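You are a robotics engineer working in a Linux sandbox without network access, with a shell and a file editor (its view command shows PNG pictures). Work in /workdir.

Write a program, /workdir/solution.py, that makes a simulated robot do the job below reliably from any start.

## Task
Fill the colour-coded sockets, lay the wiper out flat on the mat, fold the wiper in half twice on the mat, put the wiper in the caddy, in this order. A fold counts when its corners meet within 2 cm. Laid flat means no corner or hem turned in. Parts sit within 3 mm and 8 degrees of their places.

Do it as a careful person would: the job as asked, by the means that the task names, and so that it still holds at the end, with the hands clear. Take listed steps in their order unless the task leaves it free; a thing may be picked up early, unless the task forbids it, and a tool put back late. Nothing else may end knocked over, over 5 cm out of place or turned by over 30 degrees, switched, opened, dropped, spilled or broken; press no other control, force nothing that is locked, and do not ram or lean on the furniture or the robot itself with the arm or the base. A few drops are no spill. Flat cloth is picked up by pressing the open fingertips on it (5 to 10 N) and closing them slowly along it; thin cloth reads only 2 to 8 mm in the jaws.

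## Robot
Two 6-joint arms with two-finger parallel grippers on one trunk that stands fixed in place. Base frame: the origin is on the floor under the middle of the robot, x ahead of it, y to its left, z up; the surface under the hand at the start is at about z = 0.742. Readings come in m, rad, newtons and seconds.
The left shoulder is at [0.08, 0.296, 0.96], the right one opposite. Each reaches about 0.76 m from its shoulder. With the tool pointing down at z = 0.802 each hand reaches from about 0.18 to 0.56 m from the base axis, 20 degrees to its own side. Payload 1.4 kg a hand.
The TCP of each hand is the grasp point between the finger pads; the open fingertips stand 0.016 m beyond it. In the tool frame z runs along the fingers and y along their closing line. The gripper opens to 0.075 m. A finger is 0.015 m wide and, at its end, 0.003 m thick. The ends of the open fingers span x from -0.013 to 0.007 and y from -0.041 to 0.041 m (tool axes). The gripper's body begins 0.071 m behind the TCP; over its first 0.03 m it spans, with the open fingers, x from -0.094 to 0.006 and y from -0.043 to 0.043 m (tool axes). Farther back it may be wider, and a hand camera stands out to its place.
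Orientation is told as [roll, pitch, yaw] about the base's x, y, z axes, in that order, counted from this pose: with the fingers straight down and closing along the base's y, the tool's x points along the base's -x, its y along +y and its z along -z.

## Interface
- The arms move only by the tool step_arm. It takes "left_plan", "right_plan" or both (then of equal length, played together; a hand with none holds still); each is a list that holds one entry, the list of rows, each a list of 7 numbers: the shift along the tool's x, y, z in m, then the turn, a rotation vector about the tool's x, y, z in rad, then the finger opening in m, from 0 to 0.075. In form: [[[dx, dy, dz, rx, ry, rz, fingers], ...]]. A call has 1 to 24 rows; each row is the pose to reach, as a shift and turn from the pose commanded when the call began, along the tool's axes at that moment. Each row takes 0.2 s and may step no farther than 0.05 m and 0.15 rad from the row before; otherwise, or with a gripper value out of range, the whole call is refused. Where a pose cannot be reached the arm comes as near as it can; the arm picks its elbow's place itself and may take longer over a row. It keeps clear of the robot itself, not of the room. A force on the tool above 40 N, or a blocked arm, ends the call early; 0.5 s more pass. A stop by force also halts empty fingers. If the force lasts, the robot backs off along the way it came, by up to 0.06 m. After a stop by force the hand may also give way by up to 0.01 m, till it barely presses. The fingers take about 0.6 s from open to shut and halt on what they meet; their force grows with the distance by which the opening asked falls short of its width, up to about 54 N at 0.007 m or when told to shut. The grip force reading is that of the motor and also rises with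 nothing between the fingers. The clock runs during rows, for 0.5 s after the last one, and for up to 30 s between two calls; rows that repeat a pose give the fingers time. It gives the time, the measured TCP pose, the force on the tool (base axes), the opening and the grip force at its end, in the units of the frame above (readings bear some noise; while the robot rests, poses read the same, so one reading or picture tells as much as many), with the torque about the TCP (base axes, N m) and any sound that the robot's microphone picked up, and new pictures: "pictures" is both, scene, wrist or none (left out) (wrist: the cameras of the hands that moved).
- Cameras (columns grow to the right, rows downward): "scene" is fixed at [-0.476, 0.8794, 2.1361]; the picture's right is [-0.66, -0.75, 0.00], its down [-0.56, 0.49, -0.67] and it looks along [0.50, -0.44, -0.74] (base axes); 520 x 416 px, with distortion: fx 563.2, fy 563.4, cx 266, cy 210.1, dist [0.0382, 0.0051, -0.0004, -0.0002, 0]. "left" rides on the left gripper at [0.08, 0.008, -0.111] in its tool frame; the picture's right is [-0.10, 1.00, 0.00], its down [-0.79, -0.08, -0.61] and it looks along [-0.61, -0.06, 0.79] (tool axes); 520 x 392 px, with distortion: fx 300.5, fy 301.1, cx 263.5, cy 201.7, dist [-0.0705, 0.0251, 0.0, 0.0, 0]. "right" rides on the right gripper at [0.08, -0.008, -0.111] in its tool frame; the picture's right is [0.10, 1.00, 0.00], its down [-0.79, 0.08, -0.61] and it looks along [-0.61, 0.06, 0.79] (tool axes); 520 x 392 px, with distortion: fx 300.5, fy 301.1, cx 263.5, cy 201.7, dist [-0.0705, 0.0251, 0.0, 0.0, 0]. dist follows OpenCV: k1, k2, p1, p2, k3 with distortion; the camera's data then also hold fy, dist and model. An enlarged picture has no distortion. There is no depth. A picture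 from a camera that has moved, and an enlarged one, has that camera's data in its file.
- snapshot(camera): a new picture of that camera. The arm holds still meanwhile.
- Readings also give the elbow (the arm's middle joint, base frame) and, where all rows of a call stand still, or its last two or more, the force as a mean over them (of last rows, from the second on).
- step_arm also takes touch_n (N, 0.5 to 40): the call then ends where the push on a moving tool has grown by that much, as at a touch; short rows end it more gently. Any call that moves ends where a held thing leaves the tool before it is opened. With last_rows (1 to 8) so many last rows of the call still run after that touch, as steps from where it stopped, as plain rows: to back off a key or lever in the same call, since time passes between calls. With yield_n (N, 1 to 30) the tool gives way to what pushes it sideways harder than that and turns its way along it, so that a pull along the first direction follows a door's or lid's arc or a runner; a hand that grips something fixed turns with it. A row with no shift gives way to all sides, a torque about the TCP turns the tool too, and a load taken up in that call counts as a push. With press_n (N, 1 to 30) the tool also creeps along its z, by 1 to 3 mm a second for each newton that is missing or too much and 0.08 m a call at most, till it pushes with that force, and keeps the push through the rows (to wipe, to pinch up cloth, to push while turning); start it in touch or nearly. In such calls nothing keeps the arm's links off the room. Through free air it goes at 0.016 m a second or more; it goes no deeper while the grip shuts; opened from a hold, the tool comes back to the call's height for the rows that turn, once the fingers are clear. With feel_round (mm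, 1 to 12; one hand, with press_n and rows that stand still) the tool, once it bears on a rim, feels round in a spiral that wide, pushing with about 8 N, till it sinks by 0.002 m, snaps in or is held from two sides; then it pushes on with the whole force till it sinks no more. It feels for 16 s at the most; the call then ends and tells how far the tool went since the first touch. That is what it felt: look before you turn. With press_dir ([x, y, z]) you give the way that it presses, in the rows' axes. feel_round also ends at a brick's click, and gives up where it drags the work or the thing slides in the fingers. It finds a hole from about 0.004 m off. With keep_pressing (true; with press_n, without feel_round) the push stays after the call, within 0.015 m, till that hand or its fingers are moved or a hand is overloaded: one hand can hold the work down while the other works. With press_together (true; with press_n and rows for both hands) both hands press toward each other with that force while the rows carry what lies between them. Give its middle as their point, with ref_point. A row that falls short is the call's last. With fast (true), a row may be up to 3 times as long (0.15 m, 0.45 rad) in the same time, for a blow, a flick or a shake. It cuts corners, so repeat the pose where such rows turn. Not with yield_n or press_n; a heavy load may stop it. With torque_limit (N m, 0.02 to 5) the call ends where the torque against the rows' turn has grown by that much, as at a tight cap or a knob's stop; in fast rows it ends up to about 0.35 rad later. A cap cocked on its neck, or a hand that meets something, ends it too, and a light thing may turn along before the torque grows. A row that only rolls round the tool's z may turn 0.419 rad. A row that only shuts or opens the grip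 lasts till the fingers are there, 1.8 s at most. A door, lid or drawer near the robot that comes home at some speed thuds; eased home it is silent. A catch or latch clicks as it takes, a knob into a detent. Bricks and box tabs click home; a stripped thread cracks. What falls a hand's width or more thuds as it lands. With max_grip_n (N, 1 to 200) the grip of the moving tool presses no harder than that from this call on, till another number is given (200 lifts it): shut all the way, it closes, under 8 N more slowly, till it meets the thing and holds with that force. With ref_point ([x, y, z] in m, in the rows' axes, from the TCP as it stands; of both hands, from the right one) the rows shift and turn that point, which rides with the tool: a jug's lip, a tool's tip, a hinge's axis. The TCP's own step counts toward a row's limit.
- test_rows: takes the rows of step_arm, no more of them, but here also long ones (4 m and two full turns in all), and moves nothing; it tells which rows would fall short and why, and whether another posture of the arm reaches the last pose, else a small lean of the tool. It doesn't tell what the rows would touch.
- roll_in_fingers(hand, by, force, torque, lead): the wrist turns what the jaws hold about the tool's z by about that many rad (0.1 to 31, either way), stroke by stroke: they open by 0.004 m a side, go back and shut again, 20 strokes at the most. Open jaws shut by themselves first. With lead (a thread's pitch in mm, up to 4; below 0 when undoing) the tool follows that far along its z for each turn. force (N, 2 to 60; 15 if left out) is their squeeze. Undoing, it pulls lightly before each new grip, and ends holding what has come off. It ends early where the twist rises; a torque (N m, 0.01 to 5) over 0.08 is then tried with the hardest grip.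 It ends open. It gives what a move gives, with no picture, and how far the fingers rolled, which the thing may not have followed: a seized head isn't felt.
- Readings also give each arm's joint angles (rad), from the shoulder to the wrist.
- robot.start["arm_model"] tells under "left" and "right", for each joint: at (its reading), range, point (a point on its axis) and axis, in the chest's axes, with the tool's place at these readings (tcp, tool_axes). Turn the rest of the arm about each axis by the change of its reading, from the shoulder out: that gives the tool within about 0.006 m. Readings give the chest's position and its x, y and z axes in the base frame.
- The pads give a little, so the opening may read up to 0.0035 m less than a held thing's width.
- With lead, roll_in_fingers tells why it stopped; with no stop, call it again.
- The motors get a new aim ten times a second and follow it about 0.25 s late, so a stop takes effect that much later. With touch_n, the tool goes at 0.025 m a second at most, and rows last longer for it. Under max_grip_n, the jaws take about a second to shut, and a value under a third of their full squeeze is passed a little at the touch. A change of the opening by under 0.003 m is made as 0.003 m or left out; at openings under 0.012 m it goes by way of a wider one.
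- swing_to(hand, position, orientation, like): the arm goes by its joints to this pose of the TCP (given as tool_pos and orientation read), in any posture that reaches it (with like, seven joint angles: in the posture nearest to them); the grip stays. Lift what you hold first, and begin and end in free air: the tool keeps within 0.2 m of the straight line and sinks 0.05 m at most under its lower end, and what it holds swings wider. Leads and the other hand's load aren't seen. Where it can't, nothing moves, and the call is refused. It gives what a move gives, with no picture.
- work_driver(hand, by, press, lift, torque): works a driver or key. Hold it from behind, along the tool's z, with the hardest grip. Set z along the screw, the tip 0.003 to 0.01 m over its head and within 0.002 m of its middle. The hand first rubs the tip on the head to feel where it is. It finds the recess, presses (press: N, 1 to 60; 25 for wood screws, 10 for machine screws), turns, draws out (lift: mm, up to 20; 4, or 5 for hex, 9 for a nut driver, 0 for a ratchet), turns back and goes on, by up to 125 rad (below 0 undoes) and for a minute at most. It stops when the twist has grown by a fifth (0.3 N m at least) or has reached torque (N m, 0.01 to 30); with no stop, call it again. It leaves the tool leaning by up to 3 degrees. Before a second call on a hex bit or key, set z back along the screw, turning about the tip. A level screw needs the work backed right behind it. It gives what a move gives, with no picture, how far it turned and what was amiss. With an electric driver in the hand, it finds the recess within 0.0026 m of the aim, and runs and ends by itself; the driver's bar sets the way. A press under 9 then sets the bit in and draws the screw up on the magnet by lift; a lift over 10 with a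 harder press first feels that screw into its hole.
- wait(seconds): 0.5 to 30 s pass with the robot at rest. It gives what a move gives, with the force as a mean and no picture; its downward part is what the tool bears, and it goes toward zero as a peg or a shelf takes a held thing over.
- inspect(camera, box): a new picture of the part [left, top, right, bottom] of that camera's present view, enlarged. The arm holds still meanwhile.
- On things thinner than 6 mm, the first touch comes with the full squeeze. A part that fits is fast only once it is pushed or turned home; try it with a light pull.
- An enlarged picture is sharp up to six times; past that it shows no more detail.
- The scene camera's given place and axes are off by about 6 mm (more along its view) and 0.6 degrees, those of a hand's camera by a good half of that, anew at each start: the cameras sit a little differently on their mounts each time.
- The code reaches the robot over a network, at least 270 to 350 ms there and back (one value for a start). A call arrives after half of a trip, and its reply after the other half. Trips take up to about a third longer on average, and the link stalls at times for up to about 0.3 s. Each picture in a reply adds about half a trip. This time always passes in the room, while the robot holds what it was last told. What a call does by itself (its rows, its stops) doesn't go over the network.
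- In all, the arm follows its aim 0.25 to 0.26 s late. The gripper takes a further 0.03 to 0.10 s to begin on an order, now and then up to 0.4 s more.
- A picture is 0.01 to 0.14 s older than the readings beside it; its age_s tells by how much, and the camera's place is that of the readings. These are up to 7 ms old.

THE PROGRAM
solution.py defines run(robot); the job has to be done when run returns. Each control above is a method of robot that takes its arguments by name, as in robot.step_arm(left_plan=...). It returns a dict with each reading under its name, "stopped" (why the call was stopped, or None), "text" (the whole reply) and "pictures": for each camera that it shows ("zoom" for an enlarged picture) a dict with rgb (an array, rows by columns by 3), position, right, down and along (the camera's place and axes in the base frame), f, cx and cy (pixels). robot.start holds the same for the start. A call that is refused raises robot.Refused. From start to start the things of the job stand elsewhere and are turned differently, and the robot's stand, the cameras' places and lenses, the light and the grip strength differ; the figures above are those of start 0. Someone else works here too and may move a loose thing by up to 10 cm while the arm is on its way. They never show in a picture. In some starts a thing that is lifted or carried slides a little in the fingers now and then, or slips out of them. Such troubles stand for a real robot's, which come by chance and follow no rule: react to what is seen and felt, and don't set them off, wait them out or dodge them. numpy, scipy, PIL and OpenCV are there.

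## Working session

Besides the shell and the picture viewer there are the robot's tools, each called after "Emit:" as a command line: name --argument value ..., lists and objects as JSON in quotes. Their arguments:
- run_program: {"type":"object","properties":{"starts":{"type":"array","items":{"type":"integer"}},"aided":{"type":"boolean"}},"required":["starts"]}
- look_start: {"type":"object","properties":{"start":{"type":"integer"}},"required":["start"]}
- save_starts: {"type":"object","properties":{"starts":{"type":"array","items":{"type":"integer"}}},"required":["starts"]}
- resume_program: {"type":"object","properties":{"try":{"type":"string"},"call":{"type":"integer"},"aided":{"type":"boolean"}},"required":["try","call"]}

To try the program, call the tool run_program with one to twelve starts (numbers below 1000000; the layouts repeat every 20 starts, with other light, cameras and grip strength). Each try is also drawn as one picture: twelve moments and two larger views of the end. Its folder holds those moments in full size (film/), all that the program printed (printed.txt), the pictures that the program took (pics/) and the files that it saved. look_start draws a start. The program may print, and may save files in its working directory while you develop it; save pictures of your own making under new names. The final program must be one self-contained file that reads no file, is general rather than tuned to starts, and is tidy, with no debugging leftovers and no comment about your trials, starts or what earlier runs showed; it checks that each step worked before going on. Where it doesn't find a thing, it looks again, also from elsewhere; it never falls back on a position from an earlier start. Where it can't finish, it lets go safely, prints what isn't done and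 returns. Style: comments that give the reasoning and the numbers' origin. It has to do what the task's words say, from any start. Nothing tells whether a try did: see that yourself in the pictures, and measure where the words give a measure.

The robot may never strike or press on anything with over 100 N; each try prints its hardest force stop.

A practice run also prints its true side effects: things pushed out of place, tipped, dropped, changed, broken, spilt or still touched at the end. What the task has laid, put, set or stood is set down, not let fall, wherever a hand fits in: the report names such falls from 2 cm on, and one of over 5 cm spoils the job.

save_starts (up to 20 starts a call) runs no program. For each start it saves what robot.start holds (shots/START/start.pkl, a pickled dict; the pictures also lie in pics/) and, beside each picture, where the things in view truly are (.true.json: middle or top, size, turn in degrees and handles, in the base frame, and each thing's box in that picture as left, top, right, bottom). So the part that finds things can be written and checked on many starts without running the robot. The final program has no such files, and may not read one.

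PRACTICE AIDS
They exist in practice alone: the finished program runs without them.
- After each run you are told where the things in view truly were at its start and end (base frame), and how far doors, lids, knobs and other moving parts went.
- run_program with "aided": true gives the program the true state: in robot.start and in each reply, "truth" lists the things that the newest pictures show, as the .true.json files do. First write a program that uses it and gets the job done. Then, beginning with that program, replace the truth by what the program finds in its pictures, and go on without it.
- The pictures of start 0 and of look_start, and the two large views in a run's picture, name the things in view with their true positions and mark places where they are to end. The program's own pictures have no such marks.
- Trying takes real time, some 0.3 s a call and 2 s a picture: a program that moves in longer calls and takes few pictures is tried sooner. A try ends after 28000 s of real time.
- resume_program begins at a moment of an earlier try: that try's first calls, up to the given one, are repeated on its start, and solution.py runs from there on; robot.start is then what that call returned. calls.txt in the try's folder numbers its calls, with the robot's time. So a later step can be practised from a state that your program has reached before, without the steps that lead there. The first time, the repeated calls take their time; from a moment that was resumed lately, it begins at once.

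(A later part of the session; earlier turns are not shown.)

View /workdir/tmp/a.png

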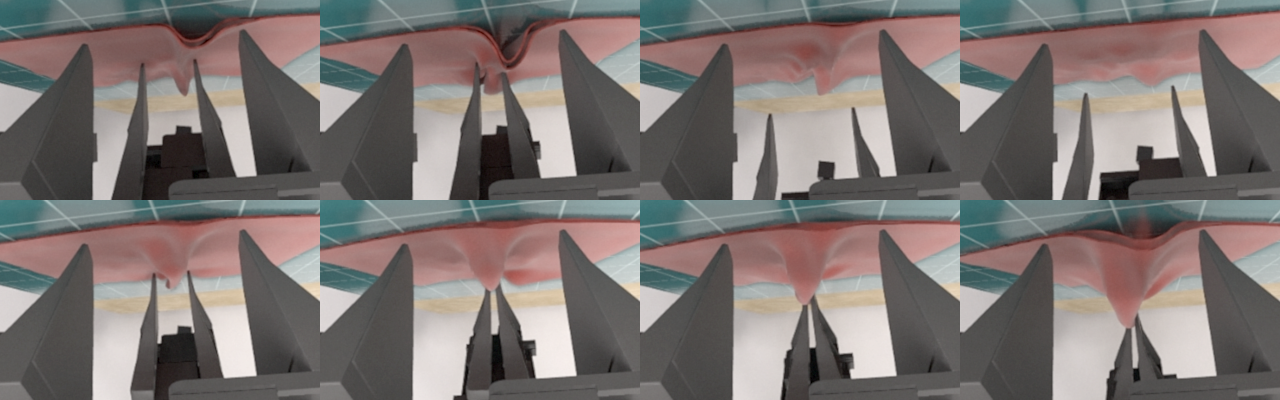

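```bash
cd /workdir && ls && wc -l src/*.py && cat src/10_geometry.py src/20_arm.py
```

```text
__pycache__
base.py
dev.py
e1.py
e10.py
e11.py
e12.py
e13.py
e14.py
e2.py
e3.py
e4.py
e5.py
e6.py
e7.py
e8.py
e9.py
ecloth.py
ed.py
kin.py
lg.py
lib.py
mk.sh
montage.py
off.py
p1.py
p2.py
p3.py
p4.py
pics
runs
shots
show.py
solution.py
src
start0
t1.py
t10.py
t11.py
t12.py
t13.py
t14.py
t2.py
t3.py
t4.py
t5.py
t6.py
t7.py
t8.py
t9.py
tmp
two.py
v1.py
v2.py
vis.py
  158 src/10_geometry.py
   79 src/15_vision.py
  344 src/20_arm.py
  197 src/30_mat.py
  253 src/50_parts.py
  354 src/55_kitting.py
 1385 total
import copy

import cv2
import numpy as np
from scipy import ndimage
from scipy.optimize import least_squares
from scipy.spatial.transform import Rotation

# ---------------------------------------------------------------------------------------------
# Geometry and cameras
# ---------------------------------------------------------------------------------------------

MAT_Z = 0.742                       # the work surface, as given
TABLE_Z = MAT_Z - 0.002             # the mat is 2 mm thick
OPEN = 0.075                        # the widest opening of the fingers
TIP = np.array([0.0, 0.0, 0.016])   # the fingertips in the tool frame; all poses below are theirs
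DOWN = np.diag([-1.0, 1.0, -1.0])   # the tool's axes at roll = pitch = yaw = 0
UP = np.array([0.0, 0.0, 1.0])


class Unfinished(Exception):
    """A step can't be done; the text says why."""


def turn(rotvec):
    return Rotation.from_rotvec(rotvec).as_matrix()


def rotvec(matrix):
    return Rotation.from_matrix(matrix).as_rotvec()


def unit(v):
    v = np.asarray(v, float)
    return v / np.linalg.norm(v, axis=-1, keepdims=True)


def dist(a, b):
    return np.linalg.norm(np.asarray(a, float) - b, axis=-1)


def wrap(value, period=2 * np.pi):
    return (value + period / 2) % period - period / 2


def heading(angle):
    return np.array([np.cos(angle), np.sin(angle)])


def angle_of(v):
    return float(np.arctan2(v[1], v[0]))


def across(v):
    """The plane vector a quarter turn to the left of v."""
    return np.stack([-v[..., 1], v[..., 0]], -1)


def at(xy, z):
    """Plane points with a height added."""
    xy = np.asarray(xy, float)[..., :2]
    return np.concatenate([xy, np.broadcast_to(z, xy.shape[:-1])[..., None]], -1)


def orthonormal(matrix):
    u, _, vt = np.linalg.svd(matrix)
    return u @ vt


def tool(yaw, tilt=0.0, roll=0.0):
    """Tool axes for a hand that faces `yaw`, its fingers leaning that way by `tilt`."""
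    return Rotation.from_euler("ZYX", [yaw, -tilt, roll]).as_matrix() @ DOWN


def between(a, b, share):
    """The pose (place, axes) that share of the way from pose a to pose b."""
    return a[0] + share * (b[0] - a[0]), a[1] @ turn(share * rotvec(a[1].T @ b[1]))


class Camera:
    """A picture together with the pose and lens that took it."""

    def __init__(self, picture):
        self.rgb = picture["rgb"]
        self.p = np.array(picture["position"], float)
        self.R = orthonormal(np.stack([picture["right"], picture["down"], picture["along"]], 1))
        self.f = picture["f"]
        self.K = np.array([[self.f, 0, picture["cx"]], [0, picture.get("fy", self.f), picture["cy"]], [0, 0, 1.0]])
        self.lens = np.array(picture.get("dist", np.zeros(5)), float)
        self.clear = np.ones(self.rgb.shape[:2], bool)      # the pixels that the robot doesn't hide

    def placed(self, p, R):
        other = copy.copy(self)
        other.p, other.R = p, R
        return other

    def nudged(self, step):
        """Shifted by step[:3] and turned by step[3:] about its own place, in base axes."""
        return self.placed(self.p + step[:3], turn(step[3:6]) @ self.R)

    def pixel(self, points):
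        q = (np.asarray(points, float) - self.p) @ self.R
        depth = np.maximum(q[..., 2], 1e-4)
        x, y = q[..., 0] / depth, q[..., 1] / depth
        r2 = np.minimum(x * x + y * y, 3.0)     # the lens polynomial means nothing far outside
        k1, k2, p1, p2, k3 = self.lens
        gain = 1 + r2 * (k1 + r2 * (k2 + r2 * k3))
        xd = x * gain + 2 * p1 * x * y + p2 * (r2 + 2 * x * x)
        yd = y * gain + p1 * (r2 + 2 * y * y) + 2 * p2 * x * y
        return np.stack([self.K[0, 0] * xd + self.K[0, 2], self.K[1, 1] * yd + self.K[1, 2]], -1)

    def ray(self, pixels):
        pixels = np.asarray(pixels, float)
        flat = cv2.undistortPoints(pixels.reshape(-1, 1, 2), self.K, self.lens).reshape(pixels.shape)
        return at(flat, 1.0) @ self.R.T

    def on_plane(self, pixels, z):
        d = self.ray(pixels)
        return (self.p + d * ((z - self.p[2]) / np.minimum(d[..., 2], -1e-3))[..., None])[..., :2]

    def inside(self, pixels, margin=2):
        height, width = self.rgb.shape[:2]
        return ((pixels >= margin) & (pixels <= [width - 1 - margin, height - 1 - margin])).all(-1)

    def sample(self, image, points):
        """Values of an image of this camera where the points appear (0 outside it)."""
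        return sample(image, self.pixel(points))


def sample(image, pixels):
    pixels = np.clip(pixels, -10, 1e4)
    rows = [pixels[..., 1], pixels[..., 0]]
    image = np.asarray(image, np.float32)
    if image.ndim == 2:
        return ndimage.map_coordinates(image, rows, order=1)
    return np.stack([ndimage.map_coordinates(image[..., c], rows, order=1) for c in range(image.shape[2])], -1)


def smooth(image, sigma):
    return cv2.GaussianBlur(np.asarray(image, np.float32), (0, 0), sigma)


def disc(radius):
    return cv2.getStructuringElement(cv2.MORPH_ELLIPSE, (2 * radius + 1, 2 * radius + 1))


def opened(mask, radius):
    return cv2.morphologyEx(mask.astype(np.uint8), cv2.MORPH_OPEN, disc(radius)) > 0


def grown(mask, radius):
    return cv2.dilate(mask.astype(np.uint8), disc(radius)) > 0


def plane_grid(centre, half, step):
    """Plane points round a centre; the first index runs along x, the second along y."""
    axes = [c + np.arange(-h, h + step / 2, step) for c, h in zip(centre, np.broadcast_to(half, 2))]
    return np.stack(np.meshgrid(*axes, indexing="ij"), -1)


# ---------------------------------------------------------------------------------------------
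# The arms: joint model, calibration and motion
# ---------------------------------------------------------------------------------------------

JOINTS = [0, 1, 3, 4, 5, 6]     # of the seven angles read, the third belongs to no joint
DEG = np.pi / 180

# What is unknown of an arm, as (typical value, spread); both come from fitting this model to
# pictures of the mat's grid.  The wrist's zero points are by far the largest part.
ERRORS = np.array(
    [(0, s * DEG) for s in (0.7, 0.7, 0.7, 4, 2, 3)]                    # 0-5   joint zeros
    + [(0, s) for s in (0.02, 0.015, 0.004)]                            # 6-8   place of the arm's foot
    + [(0, 0.4 * DEG), (-0.9 * DEG, 0.3 * DEG)]                         # 9-10  lean of that foot
    + [(0, s) for s in (0.003, 0.003, 0.005)]                           # 11-13 camera on its mount
    + [(0, 0.3 * DEG)] * 3                                              # 14-16 turn of that camera
    + [(0.33 * DEG, 0.15 * DEG)] * 2                                    # 17-18 wrist sag per N m
    + [(0.16 * DEG, 0.06 * DEG)])                                       # 19    half the gears' play
STIFFNESS = np.array([80, 80, 80, 12, 12, 12])   # N m per rad, from pressing on the mat
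# The open fingers' corners that the camera sees outermost: the opening and one finger's thickness apart.
APEXES = np.array([[0.0065, -0.039, -0.0012], [0.0065, 0.039, -0.0012]])
# Hulls of a shut finger and of the gripper's body, from the fingertips, as the hand's camera shows them.
FINGER = np.array([(x, y, z) for z, far, thick in ((0.001, -0.004, 0.004), (-0.08, -0.068, 0.028))
                   for x in (0.0075, far) for y in (-0.001, thick)])
PALM = np.array([(x, y, z) for x, z, half in ((0.01, -0.073, 0.068), (-0.06, -0.065, 0.068), (-0.06, -0.125, 0.07),
                                              (0.01, -0.11, 0.05)) for y in (-half, half)])
DECK = 0.16, 0.865      # the front and the top of the robot's own deck, as the hands' cameras show them


def hand_room(p, R, opening, points):
    """How far a hand at this pose, with its camera, stays from the nearest of the points."""
    x, y, z = ((np.reshape(points, (-1, 3)) - p) @ R).T
    y, up = np.abs(y), np.maximum(-z, 0)

    def outside(*gaps):
        return np.linalg.norm([np.maximum(np.maximum(low, high), 0) for low, high in gaps], axis=0)

    # A finger is a wedge: going up, it gains 0.7 mm in breadth and 0.32 mm in thickness per mm.
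    finger = outside((-0.013 - 0.7 * up - x, x - 0.008), (opening / 2 - y, y - opening / 2 - 0.003 - 0.32 * up),
                     (z, up - 0.09))
    body = outside((-0.094 - x, x - 0.01), (y - 0.07, 0), (0.072 - up, 0))
    camera = outside((-x, x - 0.11), (y - 0.035, 0), (0.105 - up, 0))
    return np.min([finger, body, camera], initial=1.0)


class Arm:
    """Turns what one arm reads into where its hand truly is, and back."""

    def __init__(self, start, name):
        self.name = name
        self.side = 1 if name == "left" else -1
        model = start["arm_model"][name]
        origin, axes = np.array(start["chest position"]), np.array(start["chest axes"]).T
        self.home = np.array(model["at"])[JOINTS]
        self.limits = np.array(model["range"])[JOINTS]
        self.pivots = origin + np.array(model["point"])[JOINTS] @ axes.T
        self.axes = unit(np.array(model["axis"])[JOINTS] @ axes.T)
        self.home_R = orthonormal(axes @ np.array(model["tool_axes"]).T)
        self.home_p = origin + axes @ model["tcp"] + self.home_R @ TIP
        self.foot = self.pivots[0, :2]

        self.errors = ERRORS[:, 0].copy()
        self.sightings = []         # (joint angles, their last directions, camera as read, camera as seen)
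        self.apex_rays = None       # directions of the open fingertips in the camera's frame
        self.q = self.home
        self.way = np.zeros(6)
        self.read(start)
        self.command = self.read_p, self.read_R
        self.anchored = False       # whether the command is known exactly
        self.gap = OPEN
        camera = Camera(start["pictures"][name])
        self.lens = camera
        self.mount_p = self.read_R.T @ (camera.p - self.read_p)
        self.mount_R = self.read_R.T @ camera.R

    def read(self, reply):
        def value(key):
            return np.array(reply[f"{self.name}_{key}"], float)

        q = value("joint angles")[JOINTS]
        self.way = np.clip(self.way + (q - self.q) / 0.003, -1, 1)     # the play is crossed in about 0.006 rad
        self.q = q
        self.read_R = Rotation.from_euler("xyz", value("orientation")).as_matrix() @ DOWN
        self.read_p = value("tool_pos") + self.read_R @ TIP
        self.force = value("ft_force")
        self.width = float(value("finger_gap"))

    def chain(self, q):
        """Fingertip pose, joint axes and joint points at the angles q (which may be stacked)."""
        R, t = np.eye(3), np.zeros(3)
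        axes, pivots = [], []
        for j in range(6):
            axes.append(np.broadcast_to(R @ self.axes[j], q.shape[:-1] + (3,)))
            pivots.append(np.broadcast_to(R @ self.pivots[j] + t, q.shape[:-1] + (3,)))
            R = R @ turn((q[..., j, None] - self.home[j]) * self.axes[j])
            t = pivots[-1] - R @ self.pivots[j]
        return R @ self.home_p + t, R @ self.home_R, np.stack(axes, -2), np.stack(pivots, -2)

    def correct(self, p, R, q, way=0.0, errors=None):
        """The true fingertip pose for a pose read at the angles q."""
        e = self.errors if errors is None else errors
        p0, R0, axes, pivots = self.chain(q)
        # The hand's weight (about 0.7 kg, 0.1 m behind the tips, and two 0.4 kg motors) bends the
        # wrist and, where it outweighs friction, settles which side of its play a joint rests on.
        arm = 0.7 * ((p0 + R0 @ [-0.04, 0, -0.106])[..., None, :] - pivots)
        arm[..., 3, :] += 0.4 * (pivots[..., 4, :] + pivots[..., 5, :] - 2 * pivots[..., 3, :])
        arm[..., 4, :] += 0.4 * (pivots[..., 5, :] - pivots[..., 4, :])
        load = (np.cross(arm, -9.81 * UP) * axes).sum(-1) * [1, 0, 0, 1, 1, 1]
        play = e[19] * np.tanh((load - 0.05 * way) / 0.04) * [1, 0, 0, 1, 1, 1]
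        p1, R1, _, _ = self.chain(q + e[:6] + load * [0, 0, 0, e[17], e[18], 0] + play)
        lean = turn([e[9], e[10], 0])
        change = lean @ R1 @ np.swapaxes(R0, -1, -2)
        p1 = self.pivots[0] + (p1 - self.pivots[0]) @ lean.T + e[6:9]
        return p1 + (change @ (p - p0)[..., None])[..., 0], change @ R

    @property
    def pose(self):
        return self.correct(self.read_p, self.read_R, self.q, self.way)

    def mount(self, errors=None):
        """The camera's true place and axes in the fingertips' frame."""
        e = self.errors if errors is None else errors
        return self.mount_p + e[11:14], turn(e[14:17]) @ self.mount_R

    def camera_at(self, p, R, camera=None):
        """This hand's camera with the fingertips truly at the given pose."""
        mount_p, mount_R = self.mount()
        return (camera or self.lens).placed(p + R @ mount_p, R @ mount_R)

    def pose_of(self, camera):
        """The fingertip pose that goes with a true pose of this hand's camera."""
        mount_p, mount_R = self.mount()
        R = camera.R @ mount_R.T
        return camera.p - R @ mount_p, R

    def true_camera(self, picture):
        camera = Camera(picture)
        R = camera.R @ self.mount_R.T
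        p = camera.p - R @ self.mount_p
        true = self.camera_at(*self.correct(p, R, self.q, self.way), camera)
        true.reading = self.q, self.way, p, R
        true.clear = self.unhidden(camera, self.width)
        if true.p[0] < DECK[0] + 0.02:      # from here the deck may be in the way
            size = camera.rgb.shape[1::-1]
            pixels = plane_grid(np.divide(size, 2), np.divide(size, 2), 4).transpose(1, 0, 2)
            past_deck = (true.on_plane(pixels, DECK[1])[..., 0] > DECK[0] + 0.003).astype(np.uint8)
            true.clear &= cv2.resize(past_deck, size) > 0
        return true

    def unhidden(self, camera, opening):
        """The pixels of this hand's camera that its own gripper leaves free."""
        view = self.camera_at(np.zeros(3), np.eye(3), camera)
        hidden = np.zeros(camera.rgb.shape[:2], np.uint8)
        for corners in (FINGER + [0, opening / 2, 0], (FINGER + [0, opening / 2, 0]) * [1, -1, 1], PALM):
            cv2.fillConvexPoly(hidden, cv2.convexHull(np.round(view.pixel(corners)).astype(np.int32)), 1)
        return hidden == 0

    def learn(self, seen):
        """Refits the errors with one more picture whose true pose is known."""
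        self.sightings.append((*seen.reading, seen.p, seen.R))
        self.refit()

    def refit(self):
        q, way, p, R, seen_p, seen_R = map(np.array, zip(*self.sightings))

        def misfit(scaled, trust):
            e = ERRORS[:, 0] + scaled * ERRORS[:, 1]
            true_p, true_R = self.correct(p, R, q, way, e)
            mount_p, mount_R = self.mount(e)
            # A grid picture gives the camera's pose to about 0.5 mm and 0.1 degrees.
            each = np.hstack([(true_p + true_R @ mount_p - seen_p) / 0.0005,
                              rotvec(true_R @ mount_R @ np.swapaxes(seen_R, 1, 2)) / (0.1 * DEG)])
            rest = [scaled]
            if self.apex_rays is not None:
                rays = self.apex_rays @ mount_R.T
                rays = rays / rays[:, 2:]
                apex = mount_p + rays.mean(0) * np.ptp(APEXES[:, 1]) / np.ptp(rays[:, 1])
                rest.append((apex - APEXES.mean(0)) / [0.0005, 0.0004, 0.0008])
            return np.concatenate([(each * trust[:, None]).ravel(), *rest])

        scaled, trust = (self.errors - ERRORS[:, 0]) / ERRORS[:, 1], np.ones(len(q))
        for _ in range(3):      # pictures that disagree with the others count for less each round
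            scaled = least_squares(misfit, scaled, args=(trust,), max_nfev=4).x
            each = misfit(scaled, np.ones(len(q)))[:6 * len(q)].reshape(-1, 6)
            trust = 1 / np.sqrt(1 + (each ** 2).mean(1) / 4)
        self.errors = ERRORS[:, 0] + scaled * ERRORS[:, 1]

    def solve(self, p, R, q=None):
        """Joint angles, as read, that truly put the fingertips at the pose; None if out of reach."""
        q = self.q if q is None else q
        for _ in range(25):
            p0, R0, axes, pivots = self.chain(q)
            p1, R1 = self.correct(p0, R0, q)
            miss = np.r_[p - p1, 0.2 * rotvec(R @ R1.T)]        # 0.2 m: about the hand's length
            if np.linalg.norm(miss) < 1e-4:
                return q
            jacobian = np.vstack([np.cross(axes, p0 - pivots).T, 0.2 * axes.T])
            step = np.linalg.solve(jacobian.T @ jacobian + 1e-5 * np.eye(6), jacobian.T @ miss)
            moved = np.clip(q + step * min(1, 0.5 / np.abs(step).max()), *self.limits.T)
            moved[2] = max(moved[2], 0.3)       # the elbow is straight at about 0.24 rad; stay above it
            if np.abs(moved - q).max() < 1e-5:
                break
            q = moved
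        return None

    def strain(self, q, force):
        """By how much the soft joints must be commanded past q to press straight down with a force."""
        p, _, axes, pivots = self.chain(q)
        return -force * np.cross(axes, p - pivots)[:, 2] / STIFFNESS

    def ease(self, p, R):
        """How far (rad) the pose keeps every joint from its end and the elbow from straight."""
        q = self.solve(p, R, self.home)
        if q is None:
            return -1.0
        return min((q - self.limits[:, 0]).min(), (self.limits[:, 1] - q).min(), (q[2] - 0.45) / 2)

    def least_tilt(self, points, yaw, least=0.0):
        """The smallest forward lean of the fingers at which the hand reaches all the points; else 0.7."""
        for tilt in np.arange(least, 0.66, 0.075):
            if all(self.ease(p, tool(yaw, tilt)) > 0.03 for p in points):
                return tilt
        return 0.7

    def outward(self, point):
        """The direction in which the arm points when it reaches for a point."""
        return angle_of(np.asarray(point)[:2] - self.foot)


class Rig:
    """Both arms and the robot's calls, in true coordinates."""

    def __init__(self, robot):
        self.robot = robot
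        self.left, self.right = self.arms = Arm(robot.start, "left"), Arm(robot.start, "right")
        self.scene = Camera(robot.start["pictures"]["scene"])
        self.mat = None             # the mat's middle, once it is found

    def step(self, rows, **options):
        """One call of step_arm; `rows` maps each arm that moves to its rows."""
        plans = {f"{arm.name}_plan": [[[float(v) for v in row] for row in plan]] for arm, plan in rows.items()}
        reply = self.robot.step_arm(**plans, pictures="none", **options)
        for arm in self.arms:
            arm.read(reply)
        for arm, plan in rows.items():
            arm.gap = float(plan[-1][6])
        return reply

    def follow(self, paths, **options):
        """Runs each arm through its list of (place, axes, opening), all lists equally long.

        A fourth entry, if there is one, is a force (N) with which the tips are to press down there.
        Returns why the robot stopped early, or None.
        """
        aims = {}
        for arm, path in paths.items():
            q, aims[arm] = arm.q, []
            for p, R, gap, *press in path:
                q = arm.solve(p, R, q)
                if q is None:
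                    raise Unfinished(f"the {arm.name} hand can't reach {np.round(p, 3)}")
                p, R = arm.chain(q + arm.strain(q, sum(press)))[:2]
                aims[arm].append((p - R @ TIP, R, gap))
        rows = {arm: [(arm.command[0] - arm.command[1] @ TIP, arm.command[1], arm.gap)] for arm in aims}
        for i in range(len(path)):      # rows longer than the robot takes (0.05 m, 0.15 rad) are split
            pairs = {arm: (rows[arm][-1], aims[arm][i]) for arm in aims}
            count = int(max(max(dist(a[0], b[0]) / 0.048, np.linalg.norm(rotvec(a[1].T @ b[1])) / 0.145)
                            for a, b in pairs.values())) + 1
            for arm, (a, b) in pairs.items():
                rows[arm] += [(*between(a, b, (k + 1) / count), b[2]) for k in range(count)]
        for first in range(0, len(rows[arm]) - 1, 24):
            plans = {}
            for arm, plan in rows.items():
                p0, R0, _ = plan[first]
                plans[arm] = [[*(R0.T @ (p - p0)), *rotvec(R0.T @ R), gap] for p, R, gap in plan[first + 1:first + 25]]
            reply = self.step(plans, **options)
            stopped = reply["stopped"] or ("a row fell short" if "short" in reply["text"] else None)
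            for arm, plan in rows.items():
                p, R, _ = plan[:first + 25][-1]
                # After a stop the robot takes the place reached as its command.
                arm.command = (arm.read_p, arm.read_R) if stopped else (p + R @ TIP, R)
                arm.anchored = arm.anchored and not stopped
            if stopped:
                return stopped
        return None

    def line(self, goals, pace=0.04, hold=0):
        """Straight paths from the commanded poses to the goals, in rows of at most `pace` m."""
        starts, count = {}, 1
        for arm, (p, R, _) in goals.items():
            q = arm.solve(*arm.correct(*arm.command, arm.q))
            starts[arm] = p0, R0 = arm.correct(*arm.command, arm.q if q is None else q)
            count = max(count, dist(p, p0) / pace, np.linalg.norm(rotvec(R0.T @ R)) / min(0.12, 6 * pace))
        shares = np.r_[np.linspace(0, 1, int(np.ceil(count)) + 1)[1:], np.ones(hold)]
        paths = {}
        for arm, (p, R, gap) in goals.items():
            paths[arm] = [(*between(starts[arm], (p, R), s), arm.gap if gap is None else gap) for s in shares]
        return paths

    def move(self, goals, pace=0.04, hold=0, **options):
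        """Moves arms straight to their (place, axes, opening); an opening of None stays."""
        return self.follow(self.line(goals, pace, hold), **options)

    def fly(self, goals, pace=0.04, hold=0, **options):
        """A move that ends in free air, and must not be stopped."""
        stopped = self.move(goals, pace, hold, **options)
        if stopped:
            raise Unfinished(f"a move was cut short: {stopped}")
        for arm, (p, _, _) in goals.items():
            if not arm.anchored and p[2] > MAT_Z + 0.07:
                self.anchor(arm)

    def anchor(self, arm):
        """Rows count from the last command, which a stop leaves uncertain; a swing names it outright."""
        p, R = arm.command
        try:
            reply = self.robot.swing_to(hand=arm.name, position=(p - R @ TIP).tolist(), like=np.insert(arm.q, 2, 0).tolist(),
                                        orientation=Rotation.from_matrix(R @ DOWN).as_euler("xyz").tolist())
        except self.robot.Refused:
            return
        arm.read(reply)
        arm.anchored = True

    def allows(self, arm, poses):
        """Whether the robot would take a hand through these poses; it keeps it clear of its own body."""
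        (p0, R0), q, rows = arm.command, arm.q, []
        for p, R in poses:
            q = arm.solve(p, R, q)
            if q is None:
                return False
            p, R = arm.chain(q)[:2]
            rows.append([float(v) for v in (*(R0.T @ (p - R @ TIP - p0 + R0 @ TIP)), *rotvec(R0.T @ R), arm.gap)])
        return "short" not in self.robot.test_rows(**{f"{arm.name}_plan": [rows]})["text"]

    def grip(self, openings, rows=3, **options):
        """Sets the fingers without moving the arms."""
        return self.step({arm: [[0] * 6 + [gap]] * rows for arm, gap in openings.items()}, **options)

    def look(self, arm, box=None):
        """A picture from a hand, enlarged to `box` if given, with the camera's true pose."""
        if box is None:
            return arm.true_camera(self.robot.snapshot(camera=arm.name)["pictures"][arm.name])
        return arm.true_camera(self.robot.inspect(camera=arm.name, box=[int(v) for v in box])["pictures"]["zoom"])
```

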